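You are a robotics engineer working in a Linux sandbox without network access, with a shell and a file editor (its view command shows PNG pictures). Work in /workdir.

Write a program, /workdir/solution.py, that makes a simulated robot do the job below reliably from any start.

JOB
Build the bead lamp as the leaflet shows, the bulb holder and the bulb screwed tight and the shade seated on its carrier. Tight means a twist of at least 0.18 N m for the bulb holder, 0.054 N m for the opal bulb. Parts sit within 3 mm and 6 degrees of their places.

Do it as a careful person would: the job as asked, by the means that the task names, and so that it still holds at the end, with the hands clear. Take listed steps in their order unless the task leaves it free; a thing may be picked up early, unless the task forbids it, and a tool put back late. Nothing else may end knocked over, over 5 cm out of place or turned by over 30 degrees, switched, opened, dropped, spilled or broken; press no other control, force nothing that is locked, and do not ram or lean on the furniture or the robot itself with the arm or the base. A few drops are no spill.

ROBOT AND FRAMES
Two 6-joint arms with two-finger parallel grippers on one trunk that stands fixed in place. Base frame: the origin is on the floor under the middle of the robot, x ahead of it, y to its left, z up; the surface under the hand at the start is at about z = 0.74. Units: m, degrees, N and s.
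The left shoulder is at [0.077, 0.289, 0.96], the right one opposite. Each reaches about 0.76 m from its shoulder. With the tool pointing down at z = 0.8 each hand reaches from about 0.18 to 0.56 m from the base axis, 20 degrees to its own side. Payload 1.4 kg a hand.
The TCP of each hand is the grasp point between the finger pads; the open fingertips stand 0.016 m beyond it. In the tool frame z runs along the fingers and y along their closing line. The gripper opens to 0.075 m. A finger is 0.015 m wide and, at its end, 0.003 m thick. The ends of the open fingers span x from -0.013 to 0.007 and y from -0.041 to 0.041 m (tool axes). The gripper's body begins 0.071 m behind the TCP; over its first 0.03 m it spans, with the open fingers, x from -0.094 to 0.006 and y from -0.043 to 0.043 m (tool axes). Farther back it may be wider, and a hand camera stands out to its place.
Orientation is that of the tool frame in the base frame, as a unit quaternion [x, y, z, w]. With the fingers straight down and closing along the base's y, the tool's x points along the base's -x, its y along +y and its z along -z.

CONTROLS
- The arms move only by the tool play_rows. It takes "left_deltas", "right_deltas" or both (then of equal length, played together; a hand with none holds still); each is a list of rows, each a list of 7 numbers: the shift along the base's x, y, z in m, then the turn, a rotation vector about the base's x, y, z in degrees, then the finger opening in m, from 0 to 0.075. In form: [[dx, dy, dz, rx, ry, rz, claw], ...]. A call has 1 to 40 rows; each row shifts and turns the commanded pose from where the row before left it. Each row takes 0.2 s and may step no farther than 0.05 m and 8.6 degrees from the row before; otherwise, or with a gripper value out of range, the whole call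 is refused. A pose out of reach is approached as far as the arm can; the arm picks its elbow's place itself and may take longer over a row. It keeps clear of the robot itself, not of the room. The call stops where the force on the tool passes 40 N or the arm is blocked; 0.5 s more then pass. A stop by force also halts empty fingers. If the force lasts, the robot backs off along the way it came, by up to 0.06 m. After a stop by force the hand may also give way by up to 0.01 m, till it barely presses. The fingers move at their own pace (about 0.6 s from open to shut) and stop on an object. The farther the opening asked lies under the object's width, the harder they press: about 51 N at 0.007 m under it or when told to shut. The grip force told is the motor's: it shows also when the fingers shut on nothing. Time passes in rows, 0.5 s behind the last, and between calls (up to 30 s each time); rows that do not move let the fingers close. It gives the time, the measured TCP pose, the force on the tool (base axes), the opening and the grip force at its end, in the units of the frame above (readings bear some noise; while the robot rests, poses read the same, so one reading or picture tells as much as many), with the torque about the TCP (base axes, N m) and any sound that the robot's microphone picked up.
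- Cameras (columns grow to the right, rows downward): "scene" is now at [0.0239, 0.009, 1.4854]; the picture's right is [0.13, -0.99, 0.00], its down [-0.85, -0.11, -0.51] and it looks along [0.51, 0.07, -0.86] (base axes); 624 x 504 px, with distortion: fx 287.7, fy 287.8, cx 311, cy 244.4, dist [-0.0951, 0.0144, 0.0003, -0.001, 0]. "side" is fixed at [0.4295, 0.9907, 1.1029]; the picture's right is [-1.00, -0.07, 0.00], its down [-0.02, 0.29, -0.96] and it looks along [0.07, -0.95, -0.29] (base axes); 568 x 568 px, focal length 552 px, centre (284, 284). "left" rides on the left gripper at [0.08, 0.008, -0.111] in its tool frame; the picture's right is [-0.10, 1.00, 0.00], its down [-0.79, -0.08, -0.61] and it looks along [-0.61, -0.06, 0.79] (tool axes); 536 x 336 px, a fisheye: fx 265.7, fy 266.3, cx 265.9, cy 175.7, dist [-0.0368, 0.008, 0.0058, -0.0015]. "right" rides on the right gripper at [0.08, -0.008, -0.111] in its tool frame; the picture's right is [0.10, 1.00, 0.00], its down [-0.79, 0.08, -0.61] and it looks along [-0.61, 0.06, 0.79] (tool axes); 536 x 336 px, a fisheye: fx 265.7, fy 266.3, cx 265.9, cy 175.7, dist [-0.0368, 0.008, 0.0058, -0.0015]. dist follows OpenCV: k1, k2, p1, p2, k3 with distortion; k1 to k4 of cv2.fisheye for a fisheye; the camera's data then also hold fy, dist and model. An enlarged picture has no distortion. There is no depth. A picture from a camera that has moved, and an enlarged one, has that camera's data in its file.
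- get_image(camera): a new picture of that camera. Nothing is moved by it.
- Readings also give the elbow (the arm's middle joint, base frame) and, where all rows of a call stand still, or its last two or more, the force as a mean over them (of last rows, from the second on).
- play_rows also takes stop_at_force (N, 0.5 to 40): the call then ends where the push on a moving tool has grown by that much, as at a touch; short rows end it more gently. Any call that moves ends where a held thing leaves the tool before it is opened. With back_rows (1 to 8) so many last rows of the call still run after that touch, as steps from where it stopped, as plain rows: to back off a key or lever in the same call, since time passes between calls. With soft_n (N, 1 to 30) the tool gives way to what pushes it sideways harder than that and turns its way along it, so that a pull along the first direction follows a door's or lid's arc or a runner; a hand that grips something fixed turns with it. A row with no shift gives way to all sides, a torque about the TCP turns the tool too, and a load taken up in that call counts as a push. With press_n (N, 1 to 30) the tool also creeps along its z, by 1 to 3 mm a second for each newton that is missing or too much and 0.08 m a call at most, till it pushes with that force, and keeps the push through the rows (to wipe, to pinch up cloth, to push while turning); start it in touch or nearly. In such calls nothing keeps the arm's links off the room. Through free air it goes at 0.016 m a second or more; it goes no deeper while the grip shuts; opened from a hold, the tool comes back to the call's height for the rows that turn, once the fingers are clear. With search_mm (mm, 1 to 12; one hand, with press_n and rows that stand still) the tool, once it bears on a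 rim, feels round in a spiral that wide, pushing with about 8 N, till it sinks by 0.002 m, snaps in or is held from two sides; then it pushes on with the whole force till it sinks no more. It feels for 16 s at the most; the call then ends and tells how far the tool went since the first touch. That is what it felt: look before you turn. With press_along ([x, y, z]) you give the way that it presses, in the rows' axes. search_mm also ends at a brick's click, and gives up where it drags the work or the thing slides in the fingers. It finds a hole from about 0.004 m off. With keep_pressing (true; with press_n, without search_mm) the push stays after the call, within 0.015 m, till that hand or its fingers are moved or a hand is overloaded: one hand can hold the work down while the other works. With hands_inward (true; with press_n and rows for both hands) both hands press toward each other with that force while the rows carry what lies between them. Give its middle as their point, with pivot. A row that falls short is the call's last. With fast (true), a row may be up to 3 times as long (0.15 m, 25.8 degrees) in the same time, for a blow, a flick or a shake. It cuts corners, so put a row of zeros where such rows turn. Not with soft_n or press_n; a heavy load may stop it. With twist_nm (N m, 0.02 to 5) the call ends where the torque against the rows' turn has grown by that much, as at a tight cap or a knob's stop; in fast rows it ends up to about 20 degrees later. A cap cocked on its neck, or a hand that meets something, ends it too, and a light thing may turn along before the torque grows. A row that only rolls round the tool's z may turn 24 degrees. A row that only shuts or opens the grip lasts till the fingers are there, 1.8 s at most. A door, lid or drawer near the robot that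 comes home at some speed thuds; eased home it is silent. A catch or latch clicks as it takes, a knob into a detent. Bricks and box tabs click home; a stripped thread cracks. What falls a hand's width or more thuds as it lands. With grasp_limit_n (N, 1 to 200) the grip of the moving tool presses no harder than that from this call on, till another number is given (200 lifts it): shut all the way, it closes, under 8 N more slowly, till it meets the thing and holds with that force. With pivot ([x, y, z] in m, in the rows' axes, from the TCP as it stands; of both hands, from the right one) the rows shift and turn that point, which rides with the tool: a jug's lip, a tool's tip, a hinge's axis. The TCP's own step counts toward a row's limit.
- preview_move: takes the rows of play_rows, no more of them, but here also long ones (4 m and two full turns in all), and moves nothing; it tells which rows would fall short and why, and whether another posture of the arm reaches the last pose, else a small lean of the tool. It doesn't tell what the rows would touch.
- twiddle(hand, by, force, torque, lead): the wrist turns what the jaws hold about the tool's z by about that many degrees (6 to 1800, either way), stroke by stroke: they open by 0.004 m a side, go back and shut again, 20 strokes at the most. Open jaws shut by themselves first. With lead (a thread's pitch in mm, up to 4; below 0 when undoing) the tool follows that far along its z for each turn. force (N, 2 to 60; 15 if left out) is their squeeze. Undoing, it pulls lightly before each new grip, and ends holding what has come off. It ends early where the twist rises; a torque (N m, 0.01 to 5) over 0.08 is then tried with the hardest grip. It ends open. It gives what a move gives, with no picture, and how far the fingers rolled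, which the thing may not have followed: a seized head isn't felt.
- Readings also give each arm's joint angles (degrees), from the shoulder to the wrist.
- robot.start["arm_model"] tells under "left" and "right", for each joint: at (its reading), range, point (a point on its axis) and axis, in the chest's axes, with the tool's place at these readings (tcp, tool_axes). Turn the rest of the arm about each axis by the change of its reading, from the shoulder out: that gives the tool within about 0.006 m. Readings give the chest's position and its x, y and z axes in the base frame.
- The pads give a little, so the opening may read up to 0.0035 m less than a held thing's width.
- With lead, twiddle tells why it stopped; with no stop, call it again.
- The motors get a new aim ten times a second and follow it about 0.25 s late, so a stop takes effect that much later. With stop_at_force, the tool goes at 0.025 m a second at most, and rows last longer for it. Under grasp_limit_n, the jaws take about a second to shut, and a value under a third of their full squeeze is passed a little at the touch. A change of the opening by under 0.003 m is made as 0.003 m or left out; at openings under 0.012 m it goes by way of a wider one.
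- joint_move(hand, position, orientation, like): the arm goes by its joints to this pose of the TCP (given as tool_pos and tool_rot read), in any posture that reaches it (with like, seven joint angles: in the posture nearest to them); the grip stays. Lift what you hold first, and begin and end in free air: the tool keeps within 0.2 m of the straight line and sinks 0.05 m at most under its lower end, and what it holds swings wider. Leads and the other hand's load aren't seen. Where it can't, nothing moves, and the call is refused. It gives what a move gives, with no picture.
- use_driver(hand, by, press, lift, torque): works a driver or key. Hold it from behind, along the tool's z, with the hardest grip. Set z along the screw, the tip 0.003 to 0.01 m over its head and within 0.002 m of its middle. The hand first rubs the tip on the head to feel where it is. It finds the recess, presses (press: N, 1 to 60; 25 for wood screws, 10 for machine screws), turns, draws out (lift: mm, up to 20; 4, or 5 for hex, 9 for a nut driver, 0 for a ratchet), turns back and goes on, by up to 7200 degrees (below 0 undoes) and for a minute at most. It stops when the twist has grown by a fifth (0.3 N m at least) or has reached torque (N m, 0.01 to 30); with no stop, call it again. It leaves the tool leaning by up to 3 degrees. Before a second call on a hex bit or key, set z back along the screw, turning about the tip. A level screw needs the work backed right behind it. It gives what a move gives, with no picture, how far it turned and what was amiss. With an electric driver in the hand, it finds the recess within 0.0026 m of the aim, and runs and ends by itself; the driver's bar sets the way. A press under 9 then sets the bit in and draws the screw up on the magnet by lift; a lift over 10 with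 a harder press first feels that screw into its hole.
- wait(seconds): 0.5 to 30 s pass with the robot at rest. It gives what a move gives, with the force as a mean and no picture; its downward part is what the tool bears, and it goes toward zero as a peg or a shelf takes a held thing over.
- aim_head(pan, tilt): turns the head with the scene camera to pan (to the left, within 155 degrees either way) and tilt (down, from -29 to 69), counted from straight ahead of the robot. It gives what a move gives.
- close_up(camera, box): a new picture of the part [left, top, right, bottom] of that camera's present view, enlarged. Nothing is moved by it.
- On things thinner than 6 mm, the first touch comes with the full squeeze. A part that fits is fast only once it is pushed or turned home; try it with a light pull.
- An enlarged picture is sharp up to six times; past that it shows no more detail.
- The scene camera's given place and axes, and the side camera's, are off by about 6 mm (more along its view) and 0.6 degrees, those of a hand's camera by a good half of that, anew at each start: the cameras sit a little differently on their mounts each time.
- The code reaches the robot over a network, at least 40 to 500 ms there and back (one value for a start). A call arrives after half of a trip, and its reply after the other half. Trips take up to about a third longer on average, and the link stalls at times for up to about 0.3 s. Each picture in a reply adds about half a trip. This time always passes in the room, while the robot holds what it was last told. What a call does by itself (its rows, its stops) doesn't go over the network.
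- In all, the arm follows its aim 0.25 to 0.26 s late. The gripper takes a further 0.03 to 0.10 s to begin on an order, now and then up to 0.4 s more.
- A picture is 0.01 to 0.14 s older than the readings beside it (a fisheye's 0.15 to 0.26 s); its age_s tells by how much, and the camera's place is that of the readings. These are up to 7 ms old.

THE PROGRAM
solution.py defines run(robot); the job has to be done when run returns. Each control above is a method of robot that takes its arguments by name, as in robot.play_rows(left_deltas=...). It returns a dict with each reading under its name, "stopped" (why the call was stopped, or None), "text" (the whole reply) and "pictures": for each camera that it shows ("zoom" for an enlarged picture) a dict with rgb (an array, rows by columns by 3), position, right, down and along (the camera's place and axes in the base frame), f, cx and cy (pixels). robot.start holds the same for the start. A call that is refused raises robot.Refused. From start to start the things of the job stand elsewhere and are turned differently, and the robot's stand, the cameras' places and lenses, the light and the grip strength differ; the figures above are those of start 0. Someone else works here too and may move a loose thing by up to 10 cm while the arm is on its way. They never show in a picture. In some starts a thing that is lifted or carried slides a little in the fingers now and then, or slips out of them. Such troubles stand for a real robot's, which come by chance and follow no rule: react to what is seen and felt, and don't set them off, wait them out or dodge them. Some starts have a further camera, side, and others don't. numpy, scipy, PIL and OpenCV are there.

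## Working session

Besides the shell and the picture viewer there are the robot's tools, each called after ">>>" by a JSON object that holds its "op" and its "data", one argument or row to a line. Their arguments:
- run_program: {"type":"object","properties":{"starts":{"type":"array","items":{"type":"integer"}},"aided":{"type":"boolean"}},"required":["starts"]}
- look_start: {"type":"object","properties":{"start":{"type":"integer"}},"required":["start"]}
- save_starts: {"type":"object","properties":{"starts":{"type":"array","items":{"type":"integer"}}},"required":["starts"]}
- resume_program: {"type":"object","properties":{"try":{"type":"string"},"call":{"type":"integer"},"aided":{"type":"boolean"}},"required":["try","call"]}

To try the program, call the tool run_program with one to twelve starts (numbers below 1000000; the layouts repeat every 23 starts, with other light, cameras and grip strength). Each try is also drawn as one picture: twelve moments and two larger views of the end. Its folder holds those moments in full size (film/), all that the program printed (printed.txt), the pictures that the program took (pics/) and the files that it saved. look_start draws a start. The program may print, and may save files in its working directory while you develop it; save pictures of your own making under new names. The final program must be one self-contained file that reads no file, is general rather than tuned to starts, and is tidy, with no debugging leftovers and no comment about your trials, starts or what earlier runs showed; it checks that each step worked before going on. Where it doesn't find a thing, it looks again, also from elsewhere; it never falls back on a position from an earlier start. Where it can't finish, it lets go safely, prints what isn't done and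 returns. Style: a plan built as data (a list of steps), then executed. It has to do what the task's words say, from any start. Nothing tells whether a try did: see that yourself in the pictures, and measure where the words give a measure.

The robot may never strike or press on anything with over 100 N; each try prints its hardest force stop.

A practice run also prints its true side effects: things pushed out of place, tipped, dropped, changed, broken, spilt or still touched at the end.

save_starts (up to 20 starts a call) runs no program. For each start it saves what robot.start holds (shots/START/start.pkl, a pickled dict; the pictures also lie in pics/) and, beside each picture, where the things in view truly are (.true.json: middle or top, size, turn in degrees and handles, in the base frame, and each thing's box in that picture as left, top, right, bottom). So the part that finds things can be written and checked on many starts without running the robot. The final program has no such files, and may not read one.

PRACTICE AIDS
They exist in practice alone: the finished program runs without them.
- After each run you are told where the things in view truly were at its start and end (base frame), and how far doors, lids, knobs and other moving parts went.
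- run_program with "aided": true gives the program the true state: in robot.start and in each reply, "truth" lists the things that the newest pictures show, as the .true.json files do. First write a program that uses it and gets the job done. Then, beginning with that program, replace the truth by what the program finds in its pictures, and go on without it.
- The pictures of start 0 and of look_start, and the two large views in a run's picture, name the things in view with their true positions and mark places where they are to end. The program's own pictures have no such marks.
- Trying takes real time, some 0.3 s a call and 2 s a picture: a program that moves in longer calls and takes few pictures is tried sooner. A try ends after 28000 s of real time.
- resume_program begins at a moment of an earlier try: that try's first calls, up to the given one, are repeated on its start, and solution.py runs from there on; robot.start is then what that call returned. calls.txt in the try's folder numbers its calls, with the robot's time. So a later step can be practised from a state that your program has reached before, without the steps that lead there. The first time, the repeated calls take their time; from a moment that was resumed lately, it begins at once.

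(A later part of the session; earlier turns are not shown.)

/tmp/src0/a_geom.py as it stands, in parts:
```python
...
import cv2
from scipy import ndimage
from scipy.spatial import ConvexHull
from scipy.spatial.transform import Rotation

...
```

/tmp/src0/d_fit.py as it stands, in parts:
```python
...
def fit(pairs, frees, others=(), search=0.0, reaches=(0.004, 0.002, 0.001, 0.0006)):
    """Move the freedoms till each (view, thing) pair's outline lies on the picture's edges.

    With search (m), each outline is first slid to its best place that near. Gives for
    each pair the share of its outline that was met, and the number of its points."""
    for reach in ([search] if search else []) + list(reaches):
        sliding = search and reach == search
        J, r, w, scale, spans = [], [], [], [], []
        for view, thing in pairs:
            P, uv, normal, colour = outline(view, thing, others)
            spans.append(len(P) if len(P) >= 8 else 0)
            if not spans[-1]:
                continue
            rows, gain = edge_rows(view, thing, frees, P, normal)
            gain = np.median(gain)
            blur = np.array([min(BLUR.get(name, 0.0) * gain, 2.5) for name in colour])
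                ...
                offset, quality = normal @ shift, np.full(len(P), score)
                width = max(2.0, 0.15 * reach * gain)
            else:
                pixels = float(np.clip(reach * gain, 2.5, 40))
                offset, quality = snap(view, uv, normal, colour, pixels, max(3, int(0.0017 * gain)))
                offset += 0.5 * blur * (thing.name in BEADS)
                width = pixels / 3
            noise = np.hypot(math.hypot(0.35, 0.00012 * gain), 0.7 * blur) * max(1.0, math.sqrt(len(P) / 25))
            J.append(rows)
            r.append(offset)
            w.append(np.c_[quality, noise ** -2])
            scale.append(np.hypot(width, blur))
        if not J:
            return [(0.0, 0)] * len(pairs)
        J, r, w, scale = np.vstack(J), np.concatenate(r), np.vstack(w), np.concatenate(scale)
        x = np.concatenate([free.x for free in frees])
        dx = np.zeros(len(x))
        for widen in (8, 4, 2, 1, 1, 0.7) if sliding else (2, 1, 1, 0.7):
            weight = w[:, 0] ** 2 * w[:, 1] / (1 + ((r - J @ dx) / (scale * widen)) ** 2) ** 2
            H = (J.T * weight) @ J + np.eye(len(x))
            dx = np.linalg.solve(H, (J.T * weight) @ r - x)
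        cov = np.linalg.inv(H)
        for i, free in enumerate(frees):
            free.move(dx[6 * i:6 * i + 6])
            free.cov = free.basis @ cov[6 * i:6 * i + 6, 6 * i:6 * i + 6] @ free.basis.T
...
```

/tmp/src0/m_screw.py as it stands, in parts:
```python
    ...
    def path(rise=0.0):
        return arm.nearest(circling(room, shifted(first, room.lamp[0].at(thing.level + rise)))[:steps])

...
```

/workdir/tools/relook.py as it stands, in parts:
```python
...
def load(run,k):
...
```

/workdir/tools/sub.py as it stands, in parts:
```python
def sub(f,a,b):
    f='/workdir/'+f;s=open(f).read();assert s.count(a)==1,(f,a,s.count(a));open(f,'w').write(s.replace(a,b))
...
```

```bash
cd /workdir; cat src/k_skills.py src/l_mount.py src/m_screw.py src/n_run.py
```

```text
from j_plan import *


def surround(thing, grow=1.6):
    return thing.centre + grow * (apply(thing.T, thing.dots) - thing.centre)


def at_rest(thing):
    """The pose in which a thing comes to rest when it is let go on the table."""
    tilt = angle(thing.axis, UP)
    tilt -= min(PATCHES[thing.name][3][:1 if thing.name == "bulb" else None], key=lambda rest: abs(rest - tilt))
    R = about(unit(np.cross(thing.axis, UP)), math.radians(tilt))
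    return grounded(thing, turned(thing.T, R, thing.at(PATCHES[thing.name][1])))


def see_held(room, arms, slip, close=None):
    """Measure how the first arm holds its part. Gives the shares of all things in view."""
    thing = arms[0].held
    if close is None and thing.radius < 0.06:
        close = surround(thing)
    for slip in (slip, 0.012):
        shares = look(room, arms, thing, close, slip)
        if shares.get(thing, 0.0) > 0.45:
            return shares
    raise Trouble("the %s doesn't show in the fingers" % thing.name)


def take(room, arm, thing, P, G):
    """Take a part, whose pose is P, with the tool at G in its axes. False if it turns out to lie elsewhere."""
    _, _, width, force = GRIPS[thing.name]
    room.park(room.other(arm))
    thing.T, arm.claw = P, OPEN
    room.travel(arm, arm.solve(backed(P @ G, BACK))[0])
    for back, thing.doubt in ((0.03, 0.006), (0.0, 0.002)):
        close = surround(thing) if not upright(P) else None
        if look(room, [arm], thing, close).get(thing, 0.0) < 0.5:
            raise Trouble("the %s is not where it was" % thing.name)
        if np.linalg.norm(gap(P, thing.T) * [1, 1, 1, 0.06, 0.06, 0.06]) > 0.015:
            return False
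        arm.claw = gape(thing.name)
        arm.move(backed(thing.T @ G, back), 0.5 if back else 0.3, free=bool(back), rest=2 if back else 1)
    arm.settle(thing.T @ G, 0.0012)
    arm.set_claw(0.0, force)
    if not width - 0.006 < arm.opening < width + 0.004:
        raise Trouble("the fingers missed the %s" % thing.name)
    T = arm.T
    arm.held, arm.grip, arm.width = thing, inv(T) @ thing.T, arm.opening
    if thing.name == "foot":
        arm.model.burden(True)
        arm.move(arm.T, push=9 * UP, free=False)
    arm.move(shifted(T, 0.04 * UP), 0.4, rest=2)
    see_held(room, [arm], 0.003)
    return True


def let_go(arm):
    thing, arm.held = arm.held, None
    arm.set_claw(gape(thing.name))
    if thing.name == "foot":
        arm.model.burden(False)
    arm.back_off(0.04)


def put_down(room, arm, P):
    """Put the held part on the table at pose P."""
    thing = arm.held
    heavy = thing.name == "foot"
    room.travel(arm, arm.solve(shifted(P @ inv(arm.grip), 0.035 * UP))[0], 0.5 if heavy else 1.0, heavy)
    see_held(room, [arm], 0.003)
    P = grounded(thing, straightened(thing, P[:3, 2], P[:3, 3]))
    T = P @ inv(arm.grip)
    arm.move(shifted(T, 0.006 * UP), 0.3)
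    if heavy:
        arm.bias *= 0
    else:
        arm.settle(shifted(T, 0.006 * UP), 0.0015)
    arm.move(shifted(T, (0.0 if heavy else -0.002) * UP), 0.15, push=np.zeros(3), free=False)
    let_go(arm)
    thing.T, thing.doubt = at_rest(thing), 0.006
    close = surround(thing) if not upright(P) else None
    if look(room, [arm], thing, close).get(thing, 0.0) < 0.5:
        raise Trouble("the %s did not stay where it was put" % thing.name)


def fetch(room, thing, goal):
    """Get a part into a hand that can take it to its goal, by way of stops on the table. Gives that arm."""
    for _ in range(7):
        way, arm = Way(room, thing, goal), room.bearer(thing)
        if arm is None:
            arm, P, G = way.start()
            if not take(room, arm, thing, P, G):
                continue
        stop = way.onward(arm)
        if stop is None:
            return arm
        put_down(room, arm, stop)
    raise Trouble("the %s can't be got into a fitting grip" % thing.name)


def bring(room, thing, poses):
    """Move a part to the easiest of these poses on the table."""
    arm = fetch(room, thing, lambda arm, grips: table_effort(room, arm, thing, poses, grips))
    put_down(room, arm, poses[table_effort(room, arm, thing, poses, inv(arm.grip)[None]).argmin()])


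def graspable(room, thing):
    poses, grips = alike(thing.name, thing.T), grasps(thing.name)
    return any(np.isfinite(table_effort(room, arm, thing, poses, grips)).any() for arm in room.arms)


def rake(room, thing, shade):
    """Draw a part that is out of reach nearer, with the shade put over it like a cup."""
    others = [other for other in around(room, thing) if other is not shade]
    ways = np.vstack([length * SPINS[:, :3, 0] for length in (0.08, 0.11, 0.14, 0.18)])
    starts = thing.centre * [1, 1, 0] + TABLE * UP + (0.062 - thing.radius) * unit(ways)
    ends = starts + ways - 0.045 * unit(ways)
    free = np.min([elbow_room(room, starts + t * ways, others) for t in np.linspace(0, 1, 6)], 0)
    reach = np.min([np.linalg.norm(ends[:, :2] - arm.origin[:2, 3], axis=1) for arm in room.arms], 0)
    best = np.argmin(reach.clip(0.5) + 0.3 * np.linalg.norm(ways, axis=1) + 5 * (0.1 - free).clip(0))
    start, end = starts[best], starts[best] + ways[best]
    if free[best] < 0.082:
        raise Trouble("the %s is out of the hands' reach" % thing.name)

    def goal(arm, grips):
        T = np.array([pose(p=point) @ SPINS @ grips[:, None] for point in (start, end)])
        return effort(room, arm, np.vstack([T, shifted(T, 0.07 * UP)]), OPEN, others, 2)

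    arm = fetch(room, shade, goal)
    P = pose(p=start + 0.07 * UP) @ SPINS[goal(arm, inv(arm.grip)[None]).argmin()]
    room.travel(arm, arm.solve(P @ inv(arm.grip))[0])
    see_held(room, [arm], 0.003)
    for point in (start + 0.006 * UP, end + 0.006 * UP, end + 0.07 * UP):
        T = straightened(shade, UP, point) @ inv(arm.grip)
        arm.move(T, 0.2, rest=3)
        arm.settle(T, 0.002, shade.at(0))
        thing.T = shifted(thing.T, (shade.at(0) - 0.045 * unit(end - start) - thing.centre) * [1, 1, 0])
    poses = np.vstack(stops(room, shade))
    bring(room, shade, poses[np.linalg.norm(poses[:, :3, 3] - thing.centre, axis=1) > 0.2])
    del room.things[thing.name]


def stand(room, foot):
    """Stand the foot where both arms can work on the lamp, first clearing away the parts that lie there."""
    here = foot.T[None, :3, 3] * [1, 1, 0] + TABLE * UP
    points = np.vstack([here, places(room, 0.01)])
    costs = site_costs(room, points)
    costs[0] += np.inf if room.bearer(foot) else -CLEARING
    room.site = points[costs.argmin()]
    for thing in around(room, foot):
        if thing.name in GRIPS and crowding(thing, room.site[None])[0] > CLEARING and not room.bearer(foot):
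            bring(room, thing, np.vstack(stops(room, thing)))
    if costs.argmin() > 0:
        bring(room, foot, alike("foot", pose(p=room.site)))
    if site_costs(room, foot.T[None, :3, 3])[0] > costs.min() + 12:
        raise Trouble("the foot does not stand where it should")
    room.lamp, room.site = [foot], None
from k_skills import *

OFFERS = 6


def tool_over_lamp(room, arm, level):
    """The tool's pose that holds its part upright on the lamp's axis at a level."""
    return straightened(arm.held, UP, room.lamp[0].at(level)) @ inv(arm.grip)


def off_axis(room, thing):
    return (thing.at(0) - room.lamp[0].at(0)) * [1, 1, 0]


def column(room, low, high, radius):
    """The corners of a box round the lamp's axis."""
    return room.lamp[0].at(0) + np.array(list(itertools.product((-radius, radius), (-radius, radius), (low, high))))


def see_over_lamp(room, arms, slip):
    """Measure the held part against the lamp."""
    thing = arms[0].held
    close = column(room, LEVELS[thing.name][0] - 0.05, thing.level + 0.05, min(thing.radius, 0.035))
    shares = see_held(room, arms, slip, None if thing.name == "shade" else close)
    if max(shares.get(part, 0.0) for part in room.lamp) < 0.55:
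        raise Trouble("the lamp is not where it was")


def call_watcher(room, arm, postures, level):
    """Have the other arm's camera watch the lamp from the side, if it can. Gives the arms that look."""
    other = room.other(arm)
    q = watch_posture(room, other, room.lamp[0].at(level), postures)
    if q is None:
        return [arm]
    other.claw = OPEN
    room.travel(other, q)
    return [arm, other]


def hover(room, thing):
    """Fetch a part and hold it over the lamp. Gives the arms that look, the holding one first."""
    meet, leave, _ = LEVELS[thing.name]
    arm = fetch(room, thing, lambda arm, grips: lamp_effort(room, arm, thing, grips))
    T = on_lamp(room, meet + 0.025)[lamp_effort(room, arm, thing, inv(arm.grip)[None]).argmin()] @ inv(arm.grip)
    room.travel(arm, arm.solve(T)[0])
    postures = arm.solve(np.array([shifted(T, -dz * UP) for dz in (0.02, 0.0, meet + 0.025 - leave)]))[0]
    arms = call_watcher(room, arm, postures, leave if thing.name == "shade" else meet)
    room.lamp[0].doubt = 0.005
    see_over_lamp(room, arms, 0.003)
    arm.move(tool_over_lamp(room, arm, meet + 0.011), 0.3, rest=2)
    see_over_lamp(room, arms, 0.001)
    return arms


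def align(room, arms, level, offset, within):
    """Hold the part at a level, on the lamp's axis but for the offset."""
    arm, thing = arms[0], arms[0].held
    for _ in range(4):
        T = shifted(tool_over_lamp(room, arm, level), offset)
        arm.move(T, 0.15, rest=2)
        arm.settle(T, 0.7 * within, thing.at(0))
        see_over_lamp(room, arms, 0.0005)
        if np.linalg.norm(off_axis(room, thing) - offset) < within and angle(thing.axis, UP) < 2:
            return


def enter(room, arms):
    """Get the held part's lower end onto the rod or into the socket, aiming off against the side that it misses to."""
    arm, thing = arms[0], arms[0].held
    meet, leave, _ = LEVELS[thing.name]
    depth, offset = max(meet - 0.014, leave - 0.004), np.zeros(3)
    for _ in range(OFFERS):
        align(room, arms, meet + 0.004, offset, 0.0007)
        for level in (depth, depth - 0.004):
            arm.move(shifted(tool_over_lamp(room, arm, level), offset), 0.08, free=False, rest=2)
            see_over_lamp(room, arms, 0.001)
            miss = off_axis(room, thing)
            if thing.level < max(meet - 0.006, leave + 0.002) and np.linalg.norm(miss) < 0.004:
                return
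        offset = 0.7 * offset - 0.0008 * unit(miss)
        arm.move(shifted(arm.T, 0.014 * UP), 0.3, rest=2)
        see_over_lamp(room, arms, 0.002)
    raise Trouble("the %s won't go onto the lamp" % thing.name)


def lower(room, arm):
    """Guide the held part down the rod as far as the hand has room."""
    thing = arm.held
    levels = np.arange(thing.level - 0.002, LEVELS[thing.name][2], -0.002)
    if len(levels):
        q, spare = arm.solve(np.array([tool_over_lamp(room, arm, level) for level in levels]))
        fine = (spare > 0.01) & (room.clearance(arm, q, gape(thing.name)) > 0.003) | (levels >= LEVELS[thing.name][1])
        if fine[0]:
            arm.follow(q[:fine.cumprod().sum()], 0.2, free=False)


def seen_on_lamp(room, arms, thing):
    """Whether a part shows on the lamp. It counts as one of the lamp's parts if it does."""
    meet, leave, seat = LEVELS[thing.name]
    level = leave if thing.name in SCREWED else seat
    thing.T, thing.doubt = straightened(thing, UP, room.lamp[0].at(level)), 0.004
    room.things[thing.name], room.lamp[0].doubt = thing, 0.003
    room.lamp.append(thing)
    close = None if thing.name == "shade" else column(room, level - 0.02, level + 0.06, 0.035)
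    if look(room, arms, thing, close).get(thing, 0.0) > 0.5 and seat - 0.004 < thing.level < level + 0.005:
        return True
    room.lamp.remove(thing)
    return False


def thread(room, thing):
    """Put a part on the rod, or the bulb into the holder."""
    if thing in room.lamp:
        return
    arms = hover(room, thing)
    enter(room, arms)
    if thing.name in BEADS:
        room.park(room.other(arms[0]))
        arms = arms[:1]
    if thing.name not in SCREWED:
        lower(room, arms[0])
    let_go(arms[0])
    if not seen_on_lamp(room, arms, thing):
        del room.things[thing.name]
        raise Trouble("the %s doesn't show on the lamp" % thing.name)
    room.park(room.other(arms[0]))


def cover(room, shade):
    """Lower the shade over the bulb and seat it between the carrier's tabs."""
    meet, _, seat = LEVELS["shade"]
    if shade in room.lamp:
        room.lamp.remove(shade)
    arms = hover(room, shade)
    arm = arms[0]
    for level in (meet - 0.03, seat + 0.035):
        arm.move(tool_over_lamp(room, arm, level), 0.3, rest=2)
        see_over_lamp(room, arms, 0.001)
    align(room, arms, seat + 0.018, np.zeros(3), 0.0015)
    for level in (seat - 0.003, seat - 0.007):
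        arm.move(tool_over_lamp(room, arm, level), 0.1, free=False, rest=2)
        see_over_lamp(room, arms, 0.002)
        if shade.level < seat + 0.002:
            break
    let_go(arm)
    if not seen_on_lamp(room, arms, shade):
        raise Trouble("the shade doesn't show on the carrier")
    if np.linalg.norm(shade.at(0) - room.lamp[0].at(seat)) > 0.003 or angle(shade.axis, UP) > 2.5:
        room.lamp.remove(shade)
        raise Trouble("the shade sits askew")
from l_mount import *

STEP = 6
# For each screwed part: the force (N) of the grip, the twist (N m) that it is given,
# the pitch (m) of its thread, and the steps between two readings of the twist near its seat.
THREADS = {"holder": (200, 0.28, 0.001, 4), "bulb": (18, 0.13, 0.0028, 2)}


def circling(room, T):
    """Tool poses got by turning T clockwise round the lamp's axis."""
    point, R = room.lamp[0].at(0), about(UP, -np.radians(np.arange(0, 360, STEP)))
    return pose(R, point - R @ point) @ T


def best_stroke(room, thing):
    """The arm that can turn a part on the lamp farthest in one go: its first grip and the number of steps."""
    best, most = None, 8
    for arm, G in itertools.product(room.arms, grasps(thing.name)):
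        lean = angle(G[:3, 2], -UP)
        if lean < 25 and abs(G[2, 1]) < 0.01:
            poses = circling(room, pose(p=room.lamp[0].at(thing.level)) @ G)
            q, spare = arm.solve(poses)
            fine = spare > 0.05
            if fine.sum() - lean / 3 > most:
                fine &= room.clearance(arm, q, gape(thing.name), things=around(room, thing)) > 0.004
                labels = ndimage.label(np.r_[fine, fine])[0]
                run = np.flatnonzero(labels == np.bincount(labels, labels > 0).argmax()) % len(fine)
                if fine.any() and len(run) - lean / 3 > most:
                    best, most = (arm, shifted(poses[run[0]], -room.lamp[0].at(thing.level)), len(run)), len(run) - lean / 3
    if best is None:
        raise Trouble("no hand has room to turn the %s" % thing.name)
    return best


def see_screwed(room, arm, thing):
    """Measure where the lamp stands and how far a part is screwed in."""
    thing.doubt = room.lamp[0].doubt = room.things["carrier"].doubt = 0.002
    close = column(room, thing.level - 0.02, thing.level + 0.06, 0.03)
    if look(room, [arm], room.things["carrier"], close).get(thing, 0.0) < 0.45:
        raise Trouble("the %s doesn't show on the lamp" % thing.name)


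def stroke(arm, thing, path, twists):
    """Turn the gripped part along a path, noting the twists. True if it has got tight."""
    _, tight, pitch, fewest = THREADS[thing.name]
    free_steps = (thing.level - LEVELS[thing.name][2] - 0.0008) / pitch * 360 / STEP
    done, high = 1, 0
    while done < len(path):
        count = 1 if high else int(np.clip(free_steps - done, fewest, 12))
        if arm.follow(path[done:done + count], 1.2, push=-2 * UP, free=False, rest=2):
            raise Trouble("the hand was stopped while it turned the %s" % thing.name)
        done += count
        twists.append(arm.twist)
        high = high + 1 if arm.twist > np.median(twists) + tight else 0
        if high == 2:
            return True
    return False


def screw(room, thing):
    """Put a part on the lamp and screw it tight, stroke by stroke."""
    thread(room, thing)
    force, seat = THREADS[thing.name][0], LEVELS[thing.name][2]
    arm, first, steps = best_stroke(room, thing)

    def path(rise=0.0):
        return arm.nearest(circling(room, shifted(first, room.lamp[0].at(thing.level + rise)))[:steps])

    room.park(room.other(arm))
    arm.claw = gape(thing.name)
    room.travel(arm, path(0.03)[-1])
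    for part in (slice(-1, None), slice(None, steps // 2, -1), slice(steps // 2, None, -1)):
        arm.follow(path(0.03)[part], 1.5, rest=2)
        see_screwed(room, arm, thing)
    twists = [0.07] * 3
    for _ in range(8 + 400 // steps):
        T = arm.model.forward(path()[0])
        arm.settle(T, 0.001)
        arm.set_claw(0.0, force)
        gripped = abs(arm.opening - GRIPS[thing.name][2] + 0.001) < 0.005
        tight = gripped and stroke(arm, thing, path(), twists)
        arm.set_claw(gape(thing.name))
        back = path(0.002)
        arm.follow(back[np.abs(back - arm.q).max(1).argmin()::-1], 2.0, push=np.zeros(3), rest=2)
        see_screwed(room, arm, thing)
        if tight and thing.level < seat + 0.0025:
            arm.follow(path(0.03)[:1], 0.5)
            return
    raise Trouble("the %s does not get tight" % thing.name)
from m_screw import *

PLAN = [
    ("stand the foot", stand, "foot"),
    ("thread the blue bead", thread, "blue"),
    ("thread the cream bead", thread, "cream"),
    ("thread the red bead", thread, "red"),
    ("thread the green bead", thread, "green"),
    ("put on the shade carrier", thread, "carrier"),
    ("screw on the bulb holder", screw, "holder"),
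    ("screw in the bulb", screw, "bulb"),
    ("seat the shade", cover, "shade"),
]
TRIES = 6


def search_lamp(room, name):
    """Look from the side whether a part that is not on the table has got onto the lamp."""
    point = room.lamp[0].at(LEVELS[name][2] + 0.02)
    thing = Thing(name, SHAPES[name], pose(p=room.lamp[0].at(LEVELS[name][1])))
    for arm in sorted(room.arms, key=lambda arm: np.linalg.norm(arm.origin[:3, 3] - point)):
        room.things[name] = thing
        q = watch_posture(room, arm, point, room.other(arm).q[None])
        if q is not None:
            room.travel(arm, q)
            if seen_on_lamp(room, [arm], thing):
                return
            room.park(arm)
        del room.things[name]


def search_table(room, name):
    """Search the table for a part through the hands' cameras, from several sides."""
    for arm, side in zip(room.arms, (1, -1)):
        for turn, out in ((50, 20), (20, 30), (-10, 15), (35, -5)):
            room.travel(arm, np.radians([side * turn, out, 10 - 0.5 * out, 50, 0, 0]))
            look(room, [arm])
            find_missing(room, Eye(room, arm).views[0])
            if name in room.things:
                return
        room.park(arm)


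def locate(room, name):
    """The part of this name, searched for if its place is not known."""
    if name not in room.things:
        survey(room)
    if name not in room.things and room.lamp:
        search_lamp(room, name)
    if name not in room.things:
        search_table(room, name)
    if name not in room.things:
        raise Trouble("the %s is nowhere to be seen" % name)
    return room.things[name]


def within_reach(room, name):
    """The part of this name, drawn nearer if no hand can get at it."""
    for _ in range(2):
        thing = locate(room, name)
        if name in ("foot", "carrier", "shade") or thing in room.lamp or graspable(room, thing):
            break
        rake(room, thing, locate(room, "shade"))
    return locate(room, name)


def free_hand(room, arm):
    """Put down what a hand holds, and open it."""
    thing = arm.held
    if thing is not None:
        if room.lamp and np.linalg.norm(off_axis(room, thing)) < 0.02:
            arm.move(shifted(arm.T, max(0.0, LEVELS[thing.name][0] + 0.03 - thing.level) * UP), 0.3)
        below = at_rest(thing)
        free = elbow_room(room, apply(below, thing.dots), around(room, thing)).min()
        poses = np.vstack([below[None]] * int(free > 0.01) + stops(room, thing))
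        put_down(room, arm, poses[table_effort(room, arm, thing, poses, inv(arm.grip)[None]).argmin()])
    elif arm.claw < OPEN:
        arm.model.burden(False)
        arm.set_claw(min(OPEN, arm.opening + 0.025) if arm.claw == 0 else arm.claw)
        arm.back_off(0.03)
        arm.set_claw(OPEN)


def recover(room):
    """Free the hands and take a fresh look at everything."""
    for arm in room.arms:
        free_hand(room, arm)
    survey(room)


def report(trouble):
    print("Trouble: %s." % trouble)


def perform(room, action, name):
    """Do one step of the plan, starting it afresh where it goes wrong. Gives whether it is done."""
    for attempt in range(TRIES):
        try:
            if room.head is None:
                begin(room)
            elif attempt:
                recover(room)
            action(room, within_reach(room, name))
            return True
        except Exception as trouble:
            report(trouble)
    return False


def withdraw(room):
    """Leave both hands empty and clear of the table."""
    for action, arm in itertools.product((free_hand, Room.park), room.arms):
        for _ in range(2):
            try:
                action(room, arm)
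                break
            except Exception as trouble:
                report(trouble)


def execute(room, steps):
    for number, (_, action, name) in enumerate(steps):
        if not perform(room, action, name):
            print("Given up. Not done: %s." % ", ".join(step[0] for step in steps[number:]))
            break
    else:
        print("The lamp is built.")
    withdraw(room)


def run(robot):
    execute(Room(robot), PLAN)
```

```bash
cd /workdir; cat tools/regress.py; cat tools/relook.py; cat exp/dev.py exp/full.py; cat tools/sub.py tools/mk.sh tools/cl.sh
```

```text
"""regress.py tag runs... : replay all logged looks; summary by kind."""
import sys;sys.path.insert(0,'/workdir/tools')
from relook import *
import relook as RL
from multiprocessing import Pool
def one(job):
    run,k=job
    try:
        room,arms,args,tr=load(run,k)
        if not args: return None
        t=args[0];held=arms[0].held is t;g0=arms[0].grip;t0=time.process_time()
        if t.name=='carrier' and room.lamp and room.lamp[-1].name in SCREWED: t=room.lamp[-1];kind='screw'
        elif held: kind='over' if room.lamp and np.linalg.norm(off_axis(room,t))<0.03 else 'held'
        else: kind='on' if t in room.lamp else 'table'
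        if ONLY and not re.search(ONLY,kind+' '+t.name): return None
        r=RL.look(room,arms,*args);e=err(room,t,tr)
        if kind in('held','table') and t.name in tr: e=1e3*(t.at(HH[t.name]/1e3)-tr[t.name]['centre'])
        tt=tr.get(t.name,{}).get('tilt');
        return dict(run=run,k=k,name=t.name,kind=kind,share=r.get(t,-1),e=e,tilt=np.nan if tt is None else angle(t.axis,UP)-tt,grip=gap(g0,arms[0].grip)*MM if held else np.zeros(6),cpu=time.process_time()-t0,n=len(arms))
    except Exception as x:
        print('EXC',job,repr(x)[:80]);return None
ONLY=os.environ.get('ONLY')
def summary(res,worst=0):
    for kind in('table','held','over','on','screw'):
        for group in(BEADS,('foot',),('carrier',),('holder',),('bulb',),('shade',)):
            R=[r for r in res if r['kind']==kind and r['name'] in group]
            if not R: continue
            sh=np.array([r['share'] for r in R]);E=np.array([r['e'] for r in R]);xy=np.hypot(E[:,0],E[:,1]);tl=np.abs([r['tilt'] for r in R]);g=np.array([np.linalg.norm(r['grip'][:3]) for r in R])
            p=lambda v:'%.1f/%.1f/%.1f'%tuple(np.nanpercentile(v,[50,90,100]))
            print('%-5s %-5s n%3d share %2d/%2d/%2d xy %s z %+.1f %s tilt %s grip %s cpu %.1f'%(kind,group[0][:5],len(R),*(100*np.percentile(sh,[0,10,50])),p(xy),np.nanmedian(E[:,2]),p(np.abs(E[:,2])),p(tl),p(g),np.mean([r['cpu'] for r in R])))
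if __name__=='__main__':
    jobs=[(os.path.basename(d),int(f[-7:-4])) for a in sys.argv[2:] for d in sorted(glob.glob('/workdir/runs/%s*'%a)) for f in sorted(glob.glob(d+'/look*.pkl'))]
    with Pool(2) as P: res=[r for r in P.map(one,jobs,4) if r]
    pickle.dump(res,open('/tmp/reg_%s.pkl'%sys.argv[1],'wb'));summary(res)
"""Offline replay of logged looks."""
import sys,os,time,pickle,glob,re,json
os.environ['OMP_NUM_THREADS']='1';os.environ['OPENBLAS_NUM_THREADS']='1'
import numpy as np
_src='\n'.join(re.sub(r'^from [a-z]_\w+ import \*\n','',open(f).read(),flags=re.M) for f in sorted(glob.glob(os.environ.get('SRC','/workdir/src')+'/[a-z]_*.py')))
exec(compile(_src,'src','exec'));cv2.setNumThreads(1)
np.set_printoptions(precision=1,suppress=True,linewidth=170)
MM=np.array([1e3,1e3,1e3,57.3,57.3,57.3])
HH=dict(foot=85,blue=19,cream=16.5,red=14.5,green=12,carrier=8,shade=66,holder=21,bulb=35,block=11)
def _pic(f):
    d=json.load(open(f[:-4]+'.json'));d['rgb']=cv2.imread(f)[:,:,::-1];return d
class Tape:
    def __init__(s,run,n):
        fs=[f for f in sorted(glob.glob('/workdir/runs/%s/pics/*.png'%run),key=lambda f:int(os.path.basename(f).split('_')[0])) if not os.path.basename(f).startswith('000')]
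        s.fs=fs[sum(int(l.split()[0])<=n and l.split()[3] in('get_image','close_up') for l in open('/workdir/runs/%s/calls.txt'%run)):]
        s.start=pickle.load(open('/workdir/runs/%s/foot.pkl'%run,'rb'))['start']
    def get_image(s,camera):
        while not s.fs[0].endswith('_%s.png'%camera): s.fs.pop(0)
        return dict(pictures={camera:_pic(s.fs.pop(0))})
    def close_up(s,camera,box):
        assert 'zoom' in s.fs[0],s.fs[0]
        return dict(pictures={'zoom':_pic(s.fs.pop(0))})
def load(run,k):
    d=pickle.load(open('/workdir/runs/%s/look%03d.pkl'%(run,k),'rb'));room=Room(Tape(run,d['n']))
    room.things={n:Thing(n,SHAPES[n],T) for n,T in d['things'].items()};room.lamp=[room.things[n] for n in d['lamp']];room.front=d['front'];room.head=d['head']
    for n,t in room.things.items(): t.doubt=d['doubts'][n]
    room.fixtures+=[Thing('leaflet',[Piece(p,None)],T) for p,T in d['fixtures']]
    for a,s in zip(room.arms,d['arms']):
        a.model.x,a.model.P=s.pop('x'),s.pop('P');h=s.pop('held');a.__dict__.update(s);a.held=room.things[h] if h else None
    arms=[a for s in d['sides'] for a in room.arms if a.side==s]
    return room,arms,[room.things[x] if isinstance(x,str) else x for x in d['args']],d['truth']
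LAST=[None];_match=match
def match(room,eyes,*a,**k):
    r=_match(room,eyes,*a,**k);LAST[0]=eyes,r[1];return r
def draw(v,things,only=None,crop=None):
    im=(255*(v.rgb[:,:,::-1]/255.)**0.8).astype(np.uint8).copy();k=1
    if crop is not None:
        uv=v.project(apply(crop.T,crop.dots));c=(uv.min(0)+uv.max(0))/2;h=0.65*(uv.max(0)-uv.min(0)).max();k=200/h
        M=np.array([[k,0,200-k*c[0]],[0,k,200-k*c[1]]]);im=cv2.warpAffine(im,M,(400,400),flags=cv2.INTER_CUBIC)
    for t in things:
        if t.name=='hand' or only and t is not only: continue
        P,uv,nr,col=outline(v,t,things)
        if len(P)<1: continue
        gain=v.f/np.linalg.norm(P.mean(0)-v.T[:3,3]);o,q=snap(v,uv,nr,col,max(2.5,0.0006*gain),max(3,int(0.0017*gain)))
        for p,oo,qq in zip(uv,o,q):
            if crop is not None: p=M@np.r_[p,1]
            cv2.circle(im,tuple(int(x) for x in (p*16)),18,(0,255,0) if qq>0.3 else (0,0,255) if qq<0.1 else (0,200,255),-1,cv2.LINE_AA,4)
    return im
def err(room,t,tr):
    """Estimate less truth, against the foot if it is seen."""
    if t.name not in tr: return np.full(3,np.nan)
    e=t.at(HH[t.name]/1e3)-np.array(tr[t.name]['centre'])
    if 'foot' in tr and t.name!='foot': e=e-(room.things['foot'].at(0.085)-tr['foot']['centre'])
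    return 1e3*e
def relook(run,k,show=False,crop=True):
    room,arms,args,tr=load(run,k);t=args[0] if args else None;g0=arms[0].grip;T0=t.T if t else None;t0=time.time()
    r=look(room,arms,*args);ims=None
    if show:
        eyes,ev=LAST[0];ims=[draw(e.views[-1],ev,crop=t if crop else None) for e in eyes]
    line='%s %d %s %.2f'%(run,k,t.name[:3],r.get(t,-1))+(' grip %s'%(gap(g0,arms[0].grip)*MM) if arms[0].held else ' moved %s'%(gap(T0,t.T)*MM))+' err %s tilt %.1f/%s %.1fs'%(err(room,t,tr),angle(t.axis,UP),tr.get(t.name,{}).get('tilt'),time.time()-t0)
    return line,ims,room,arms,t,r,tr
def sheet(ims,cols=4,name='/workdir/view/a.png'):
    h=max(i.shape[0] for i in ims);w=max(i.shape[1] for i in ims);ims=[np.pad(i,((0,h-i.shape[0]),(0,w-i.shape[1]),(0,0))) for i in ims]
    ims+=[ims[0]*0]*(-len(ims)%cols);cv2.imwrite(name,np.vstack([np.hstack(ims[i:i+cols]) for i in range(0,len(ims),cols)]))
if __name__=='__main__':
    ims=[]
    for a in sys.argv[1:]:
        run,ks=a.split(':')
        for k in ks.split(','):
            r=relook(run,int(k),True,not os.environ.get('FULL'));print(r[0]);ims+=r[1]
    sheet(ims,int(os.environ.get('COLS',4)))
import pickle as _pk, time as _time
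NAMES={'weighted lamp foot':'foot','blue lamp bead':'blue','cream lamp bead':'cream','red lamp bead':'red','green lamp bead':'green','brass shade carrier':'carrier','coiled rope shade':'shade','bulb holder':'holder','opal bulb':'bulb','drilled bulb block':'block'}
np.set_printoptions(precision=2,suppress=True,linewidth=170)
_LOG=open('log.txt','w',buffering=1)
def log(*a): print(*a,file=_LOG)
MM=np.array([1e3,1e3,1e3,57.3,57.3,57.3])
def draw_view(v,things):
    im=v.rgb[:,:,::-1].copy()
    for t in things:
        for p in outline(v,t,things)[1]: cv2.circle(im,tuple(int(x) for x in (p*16)),14,(0,255,0),-1,cv2.LINE_AA,4)
    return im
class Spy:
    """logs every call"""
    def __init__(s,robot):
        s._r=robot;s.start=robot.start;s.Refused=robot.Refused;s.n=0;s.truth={};s.last=robot.start;s.note(robot.start)
    def note(s,r):
        for t in r.get('truth') or []:
            if t['name'] in NAMES: s.truth[NAMES[t['name']]]=t
    def __getattr__(s,name):
        f=getattr(s._r,name)
        def g(**k):
            r=f(**k);s.n+=1;s.note(r)
            if 't' in r: s.last=r
            if name not in('get_image','close_up'):
                side='left' if 'left_deltas' in k or k.get('hand')=='left' else 'right'
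                opts={a:b for a,b in k.items() if 'deltas' not in a}
                extra=[l for l in r['text'].split('\n') if l and not l.startswith(('t:','left_','right_','chest','head pan','left joints','right joints'))]
                log('  #%d t=%.1f %s %s%d'%(s.n,r.get('t',0),name[:4],side[0],len(k.get(side+'_deltas',[]))),opts or '',r.get(side+'_tool_pos'),'F',r.get(side+'_force'),'M',r.get(side+'_moment'),r.get(side+'_opening'),r.get(side+'_gripper_force'),r['stopped'] or '',' | '.join(extra)[:400])
            return r
        return g
_look,_match=look,match
_count=[0];_last=[None]
def match(room,eyes,*a,**k):
    r=_match(room,eyes,*a,**k);_last[0]=eyes,r[1];return r
HH=dict(foot=85,blue=19,cream=16.5,red=14.5,green=12,carrier=8,shade=66,holder=21,bulb=35,block=11)
def true_note(room,arm):
    t=arm.held or (room.lamp[-1] if room.lamp else None);tr=room.robot.truth
    if t is None or not room.lamp or np.linalg.norm(off_axis(room,t))>0.03: return ''
    s='| %s off %s lev %.1f tilt %.1f'%(t.name[:3],(1e3*off_axis(room,t)[:2]).round(1).tolist(),1e3*t.level,angle(t.axis,UP))
    if t.name in tr and 'foot' in tr:
        d=1e3*(np.array(tr[t.name]['centre'])-tr['foot']['centre']);e=1e3*(t.at(HH[t.name]/1e3)-room.lamp[0].at(0.085))
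        s+=' ERR %s tilt %s yaw %s/%s ft %s'%((e-d).round(1).tolist(),tr[t.name].get('tilt'),tr[t.name].get('yaw'),tr['foot'].get('yaw'),tr['foot'].get('tilt'))
    return s
def look(room,arms,*a,**k):
    T0=[x.T for x in arms];t0=_time.process_time()
    old={n:t.centre for n,t in room.things.items()};g0=arms[0].grip
    st=_pk.loads(_pk.dumps(state(room)));st.update(doubts={n:t.doubt for n,t in room.things.items()},sides=[x.side for x in arms],args=[x.name if isinstance(x,Thing) else x for x in a])
    r=_look(room,arms,*a,**k);_count[0]+=1
    st['truth']=room.robot.truth;_pk.dump(st,open('look%03d.pkl'%_count[0],'wb'))
    log('look%d'%_count[0],' '.join('%s %s'%(x.side[0],(gap(T,x.T)*MM).round(1).tolist()) for x,T in zip(arms,T0)),' '.join('%s%.0f'%(t.name[:3],100*s) for t,s in r.items()),
        'grip %s'%(gap(g0,arms[0].grip)*MM).round(1).tolist() if arms[0].held is not None else '',
        {n[:3]:(1e3*(t.centre-old[n])).round(1).tolist() for n,t in room.things.items() if np.linalg.norm(t.centre-old[n])>0.0012 and t not in room.lamp[1:] and t is not arms[0].held} or '','%.1fs'%(_time.process_time()-t0),true_note(room,arms[0]))
    eyes,ev=_last[0];ims=[draw_view(v,ev) for e in eyes for v in e.views];h=max(i.shape[0] for i in ims)
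    cv2.imwrite('look%03d.jpg'%_count[0],np.hstack([np.pad(i,((0,h-i.shape[0]),(0,0),(0,0))) for i in ims]))
    return r
_survey=survey;_sc=[0]
def survey(room):
    t0=_time.process_time();v=_survey(room);_sc[0]+=1
    log('SURVEY',_sc[0],'front %.3f'%room.front,{n:t.centre.round(3).tolist()+[round(angle(t.axis,UP))] for n,t in room.things.items()},'%.1fs'%(_time.process_time()-t0))
    cv2.imwrite('survey%d.jpg'%_sc[0],draw_view(v,list(room.things.values())))
    return v
def state(room):
    return dict(n=room.robot.n,things={n:t.T for n,t in room.things.items()},lamp=[t.name for t in room.lamp],front=room.front,head=room.head,fixtures=[(t.pieces[0].points,t.T) for t in room.fixtures[1:]],
      arms=[dict({k:v for k,v in a.__dict__.items() if k not in('robot','model','held')},x=a.model.x,P=a.model.P,held=a.held and a.held.name) for a in room.arms])
def save(room,name):
    d=dict(state(room),start={k:v for k,v in room.robot.start.items() if k!='truth'} if name in('foot',) else None)
    _pk.dump(d,open(name+'.pkl','wb'));log('SAVED',name,room.robot.n)
def restore(robot,run,name):
    robot=Spy(robot);d=_pk.load(open('/workdir/runs/%s/%s.pkl'%(run,name),'rb'));robot.n=d['n']
    robot.start=d.get('start') or _pk.load(open('/workdir/shots/6/start.pkl','rb'));room=Room(robot)
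    room.things={n:Thing(n,SHAPES[n],T) for n,T in d['things'].items()};room.lamp=[room.things[n] for n in d['lamp']];room.front=d['front'];room.head=d.get('head')
    for t in room.things.values(): t.doubt=0.001
    room.fixtures+=[Thing('leaflet',[Piece(p,None)],T) for p,T in d.get('fixtures',[])]
    for a,s in zip(room.arms,d['arms']):
        a.model.x,a.model.P=s.pop('x'),s.pop('P');h=s.pop('held');a.__dict__.update(s);a.held=room.things[h] if h else None
    return room
def lag(arm): return np.degrees(arm.command-arm.motors-arm.bias)
_follow=Arm.follow
def follow(arm,path,*a,**k):
    q0=arm.q;r=_follow(arm,path,*a,**k)
    log('     miss',(gap(arm.model.forward(np.array(path)[-1]),arm.T)*MM).round(1).tolist(),'dq',np.degrees(arm.q-q0).round(1).tolist(),'lag',np.degrees(arm.command-arm.motors).round(2).tolist(),'lev',(100*levers(arm.q)[1:4]).round().tolist())
    print(int(arm.side=='left'),int(k.get('free',True) and not r),k.get('rest',1),a[0] if a else k.get('pace',1),int(arm.held is not None),*np.degrees(np.r_[arm.q-q0,arm.command-arm.motors]).round(3),*levers(arm.q).round(3),*arm.sense,*np.degrees(arm.q).round(1),file=_LAG)
    return r
_LAG=open('lag.txt','w',buffering=1)
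Arm.follow=follow

import traceback as _tb
def report(e):
    tb=_tb.extract_tb(e.__traceback__)
    msg='TROUBLE t=%.0f %s%s @ %s'%(_room[0].robot.last.get('t',0),'' if isinstance(e,Trouble) else type(e).__name__+' ',str(e)[:150],'>'.join(f.name for f in tb[1:] if not f.name.startswith('_')))
    log(msg);print(msg[:110])
    if not isinstance(e,Trouble): log(''.join(_tb.format_exception(e)))
_room=[None];_perform=perform;_t0=_time.time()
def perform(room,action,name):
    _room[0]=room;save(room,name);t=room.robot.last.get('t',0);r=_perform(room,action,name)
    log('STEP',name,r,'t=%.0f dt=%.0f real=%.0f cpu=%.0f'%(room.robot.last.get('t',0),room.robot.last.get('t',0)-t,_time.time()-_t0,_time.process_time()));return r
def _traced(f):
    def _g(*a,**k):
        log('>>',f.__name__,*[x.name if isinstance(x,Thing) else x.side if isinstance(x,Arm) else '' for x in a]);return f(*a,**k)
    return _g
for _n in 'take put_down rake enter align lower recover search_lamp search_table free_hand call_watcher seen_on_lamp'.split(): globals()[_n]=_traced(globals()[_n])
_stroke=stroke
def stroke(arm,thing,path,twists):
    n=len(twists);r=_stroke(arm,thing,path,twists);log('STROKE',thing.name,len(path),r,twists[n:]);return r
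TRIES = 3
def run(robot):
    watchdog(1900)
    execute(Room(Spy(robot)),PLAN)
def sub(f,a,b):
    f='/workdir/'+f;s=open(f).read();assert s.count(a)==1,(f,a,s.count(a));open(f,'w').write(s.replace(a,b))
def between(f,a,b,new):
    f='/workdir/'+f;s=open(f).read();assert s.count(a)==1,(f,a,s.count(a));i=s.index(a);j=s.index(b,i+1) if b else len(s);open(f,'w').write(s[:i]+new+s[j:])
cd /workdir; python3 tools/build.py src/[a-z]_*.py exp/watchdog.py exp/dev.py "$@" && (cd /tmp; PYTHONDONTWRITEBYTECODE=1 python3 -c "import sys;sys.path.insert(0,'/workdir');import solution") && wc -l solution.py; date
# usage: cl.sh run_start from-pattern to-pattern [width] -> condensed log
cd /workdir; sed -n "/$2/,/$3/p" runs/$1/log.txt | grep -v "miss \[" | grep -vE "^  #.*play" | sed -E 's/ (foo|cre|blo|blu|red|gre)[0-9]+//g; s/\{[^}]*\}//; s/ [0-9.]+s / /; s/ yaw [^ ]+//; s/ ft 0//; s/, /,/g; s/ +/ /g' | cut -c1-${4:-200}
```

```bash
cd /workdir; cat > /tmp/e1.py <<'E'
import sys;sys.path.insert(0,'tools')
from sub import *
sub('src/a_geom.py','from scipy import ndimage\n','from scipy import ndimage\nfrom scipy.linalg import block_diag\n')
sub('src/d_fit.py','J, r, w, scale, spans = [], [], [], [], []','J, swell, r, w, scale, spans = [], [], [], [], [], []')
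sub('src/d_fit.py','            J.append(rows)\n','            J.append(rows)\n            swell.append(np.c_[colour != "hole", 2 * (colour == "hole")] * math.hypot(0.3, 0.00015 * gain))\n')
sub('src/d_fit.py','''        J, r, w, scale = np.vstack(J), np.concatenate(r), np.vstack(w), np.concatenate(scale)
        x = np.concatenate([free.x for free in frees])
''','''        J, r, w, scale = np.hstack([np.vstack(J), block_diag(*swell)]), np.concatenate(r), np.vstack(w), np.concatenate(scale)
        x = np.concatenate([free.x for free in frees] + [np.zeros(2 * len(swell))])
''')
E
python3 /tmp/e1.py; time ONLY='(held|over) (blue|cream|red|green)' python3 tools/regress.py a 026
```

```text
held  blue  n 35 share 53/57/72 xy 8.2/12.1/15.1 z +2.5 2.8/5.1/6.4 tilt 1.8/4.0/5.9 grip 3.9/8.1/11.0 cpu 0.5
over  blue  n179 share 43/60/79 xy 0.8/5.3/6.6 z +0.5 0.6/3.2/5.8 tilt 0.9/3.5/7.4 grip 0.5/3.5/9.7 cpu 1.7
real	2m47.874s
user	5m27.773s
sys	0m2.650s
```

```bash
cd /workdir; cat > tools/worst.py <<'E'
import pickle,sys,numpy as np,re
np.set_printoptions(precision=1,suppress=True)
R=pickle.load(open('/tmp/reg_%s.pkl'%sys.argv[1],'rb'));pat=sys.argv[2];n=int(sys.argv[3]) if len(sys.argv)>3 else 20
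R=[r for r in R if re.search(pat,r['kind']+' '+r['name'])]
key=lambda r:np.nan_to_num(np.linalg.norm(r['e']) if r['kind']!='held' else np.linalg.norm(r['grip'][:3]))
for r in sorted(sorted(R,key=key)[-n:],key=lambda r:(r['run'],r['k'])): print(r['run'][4:],r['k'],r['kind'],r['name'],'n',r['n'],'sh %.2f'%r['share'],'e',r['e'],'tilt %.1f'%r['tilt'],'grip',r['grip'])
E
python3 tools/worst.py a over 30; python3 tools/worst.py a held 10
```

```text
start1 12 over blue n 2 sh 0.61 e [-0.6  2.   2. ] tilt 0.7 grip [ 1.5  0.1  0.3  0.1  5.2 -0.1]
start36 30 over red n 2 sh 0.81 e [-3.6  4.8  4.7] tilt 0.6 grip [ 2.  -0.2 -0.1  0.1  6.4  0. ]
start36 31 over red n 2 sh 0.83 e [-2.8  4.2  3.4] tilt 0.6 grip [ 1.5 -0.3  0.6  0.2  6.7 -0. ]
start36 32 over red n 2 sh 0.80 e [-2.6  4.1  3.2] tilt 0.5 grip [ 1.5 -0.1  0.5 -0.   6.6  0.1]
start36 33 over red n 2 sh 0.78 e [-2.7  4.4  3.2] tilt 1.6 grip [ 2.  -0.3  0.2  0.   7.2  0. ]
start36 34 over red n 2 sh 0.70 e [-3.6  4.7  3.9] tilt -0.8 grip [ 1.4  0.  -0.  -0.1  5.3  0.1]
start36 35 over red n 2 sh 0.76 e [-3.2  5.6  4.9] tilt -1.6 grip [ 1.3 -0.3 -0.1  0.1  4.5  0. ]
start36 36 over red n 2 sh 0.81 e [-2.6  4.8  4.5] tilt 0.8 grip [ 1.6 -0.3  0.4  0.2  7.  -0. ]
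start36 37 over red n 2 sh 0.75 e [-3.   4.7  3.9] tilt -0.3 grip [1.6 0.1 0.  0.1 6.  0. ]
start36 38 over red n 2 sh 0.65 e [-2.7  5.5  5.4] tilt -4.8 grip [ 0.6  0.1 -0.2 -0.   3.2  0.1]
start36 39 over red n 2 sh 0.66 e [-3.4  5.7  5.8] tilt -4.6 grip [ 0.3 -0.1  0.1  0.1  1.3  0. ]
start36 40 over red n 2 sh 0.64 e [-3.   5.2  4.6] tilt -4.2 grip [ 0.3  0.1 -0.2 -0.1  0.9  0.1]
start36 41 over red n 2 sh 0.65 e [-2.7  4.9  5.3] tilt -4.8 grip [ 0.1  0.  -0.   0.   0.3  0.1]
start36 42 over red n 2 sh 0.64 e [-3.2  5.4  5. ] tilt -3.7 grip [ 0.2  0.  -0.   0.1  1.   0. ]
start36 44 over red n 2 sh 0.63 e [-2.7  4.8  4.7] tilt -4.3 grip [ 0.2 -0.1 -0.1 -0.   0.4  0.1]
start36 45 over red n 2 sh 0.67 e [-3.   4.9  4.6] tilt -3.9 grip [ 0.6 -0.  -0.2  0.   1.6  0.1]
start36 46 over red n 2 sh 0.65 e [-3.9  5.1  4.4] tilt -4.0 grip [ 0.6  0.1 -0.2  0.1  1.5  0. ]
start36 47 over red n 2 sh 0.67 e [-3.2  4.9  5.2] tilt -3.3 grip [ 0.7  0.  -0.2  0.1  2.1  0. ]
start36 48 over red n 2 sh 0.67 e [-3.6  4.9  5.1] tilt -3.1 grip [ 0.6 -0.  -0.1  0.1  2.3  0.1]
start36 49 over red n 2 sh 0.64 e [-3.7  4.9  4.6] tilt -4.6 grip [ 0.3 -0.  -0.1 -0.   1.1  0.1]
start36 50 over red n 2 sh 0.83 e [-2.2  2.6  1.3] tilt -0.3 grip [ 2.2 -0.2 -0.1  0.1 17.6 -0. ]
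start36 51 over red n 2 sh 0.87 e [-2.2  3.8  2.4] tilt 1.2 grip [ 0.3  0.  -0.4 -0.1  1.2  0.2]
start36 52 over red n 2 sh 0.70 e [-2.7  4.8  0.8] tilt -1.6 grip [ 0.2 -0.1  0.2  0.1  0.4 -0. ]
start36 53 over red n 2 sh 0.75 e [-3.   4.4  1.2] tilt -1.8 grip [ 0.  -0.   0.1  0.   0.3 -0. ]
start36 54 over red n 2 sh 0.72 e [-2.8  4.5  0.7] tilt -2.6 grip [ 0.1 -0.   0.1  0.   0.8 -0. ]
start36 55 over red n 2 sh 0.76 e [-2.9  3.4  1. ] tilt -1.6 grip [-0.1 -0.   0.1  0.   0.7 -0. ]
start36 56 over red n 2 sh 0.85 e [-2.   3.2  1. ] tilt -2.9 grip [ 0.1 -0.1  0.5 -0.   1.4  0. ]
start4 20 over blue n 2 sh 0.44 e [-0.6  0.5  2.3] tilt 0.5 grip [-1.8 -0.1 -0.5  0.1 -3.5 -0.1]
start4 54 over green n 2 sh 0.82 e [-1.9 -0.9  1.4] tilt 1.7 grip [-0.1 -0.  -0.5  0.  -1.7  0. ]
start4 55 over green n 2 sh 0.75 e [-2.5 -1.   1.2] tilt 0.7 grip [-0.3  0.  -0.2  0.  -1.4  0. ]
start1 24 held red n 1 sh 0.56 e [-6.9 -3.6  6.4] tilt 5.5 grip [ 1.9  1.  -8.  -0.3 -7.3  0. ]
start10 38 held green n 1 sh 0.76 e [-10.3   6.7   4.2] tilt 0.1 grip [ 4.3 -0.3 -6.4  0.3  0.  -0.3]
start25 55 held green n 1 sh 0.59 e [-9.4 -2.3  6.2] tilt 3.3 grip [ 3.7 -1.  -8.8  0.4 -3.7 -0.2]
start3 24 held red n 1 sh 0.74 e [-5.1 -3.6  2.1] tilt 0.7 grip [ 3.7 -1.  -4.8  0.2  0.7 -0.1]
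start30 24 held red n 1 sh 0.63 e [-2.1  4.1  5.2] tilt 2.2 grip [ 3.   0.1 -7.1 -0.3 -4.3  0.1]
start36 29 held red n 1 sh 0.60 e [-7.6  5.5  4.2] tilt 2.2 grip [ 2.7 -0.3 -5.3  0.  -3.7 -0. ]
start36 70 held green n 1 sh 0.66 e [-7.1  9.3  4.2] tilt 2.6 grip [ 4.2  1.3 -8.6 -0.5 -3.9  0.3]
start4 32 held red n 1 sh 0.69 e [-11.9   1.1   3.3] tilt 1.9 grip [ 3.6  1.2 -6.2 -0.2 -3.9  0.1]
start4 42 held green n 1 sh 0.58 e [-11.2 -10.1   4.9] tilt 1.9 grip [ 5.3 -0.2 -9.7  0.1 -4.  -0. ]
start44 24 held red n 1 sh 0.57 e [-11.7  -5.3   5.6] tilt 5.0 grip [ 2.2 -0.6 -7.1  0.2 -6.9 -0.1]
```

```bash
cd /workdir; rm -f view/a.png; python3 tools/relook.py 026_start1:24 026_start25:55 026_start36:29,70 026_start4:42 026_start44:24 026_start36:40
```

```text
026_start1 24 red 0.56 grip [ 1.9  1.  -8.  -0.3 -7.3  0. ] err [-4.  -4.8  6.4] tilt 6.5/1 1.0s
026_start25 55 gre 0.59 grip [ 3.7 -1.  -8.8  0.4 -3.7 -0.2] err [-5.5 -5.4  6.2] tilt 3.3/0 0.7s
026_start36 29 red 0.60 grip [ 2.7 -0.3 -5.3  0.  -3.7 -0. ] err [-8.4  1.9  4.2] tilt 3.2/1 0.8s
026_start36 70 gre 0.66 grip [ 4.2  1.3 -8.6 -0.5 -3.9  0.3] err [-7.2  5.2  4.2] tilt 3.6/1 0.3s
026_start4 42 gre 0.58 grip [ 5.3 -0.2 -9.7  0.1 -4.  -0. ] err [-7.  -6.9  4.9] tilt 2.9/1 0.6s
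026_start44 24 red 0.57 grip [ 2.2 -0.6 -7.1  0.2 -6.9 -0.1] err [-5.5 -1.8  5.6] tilt 6.0/1 0.6s
026_start36 40 red 0.64 grip [ 0.3  0.1 -0.2 -0.1  0.9  0.1] err [-3.   5.2  4.6] tilt 0.8/5 3.0s
```

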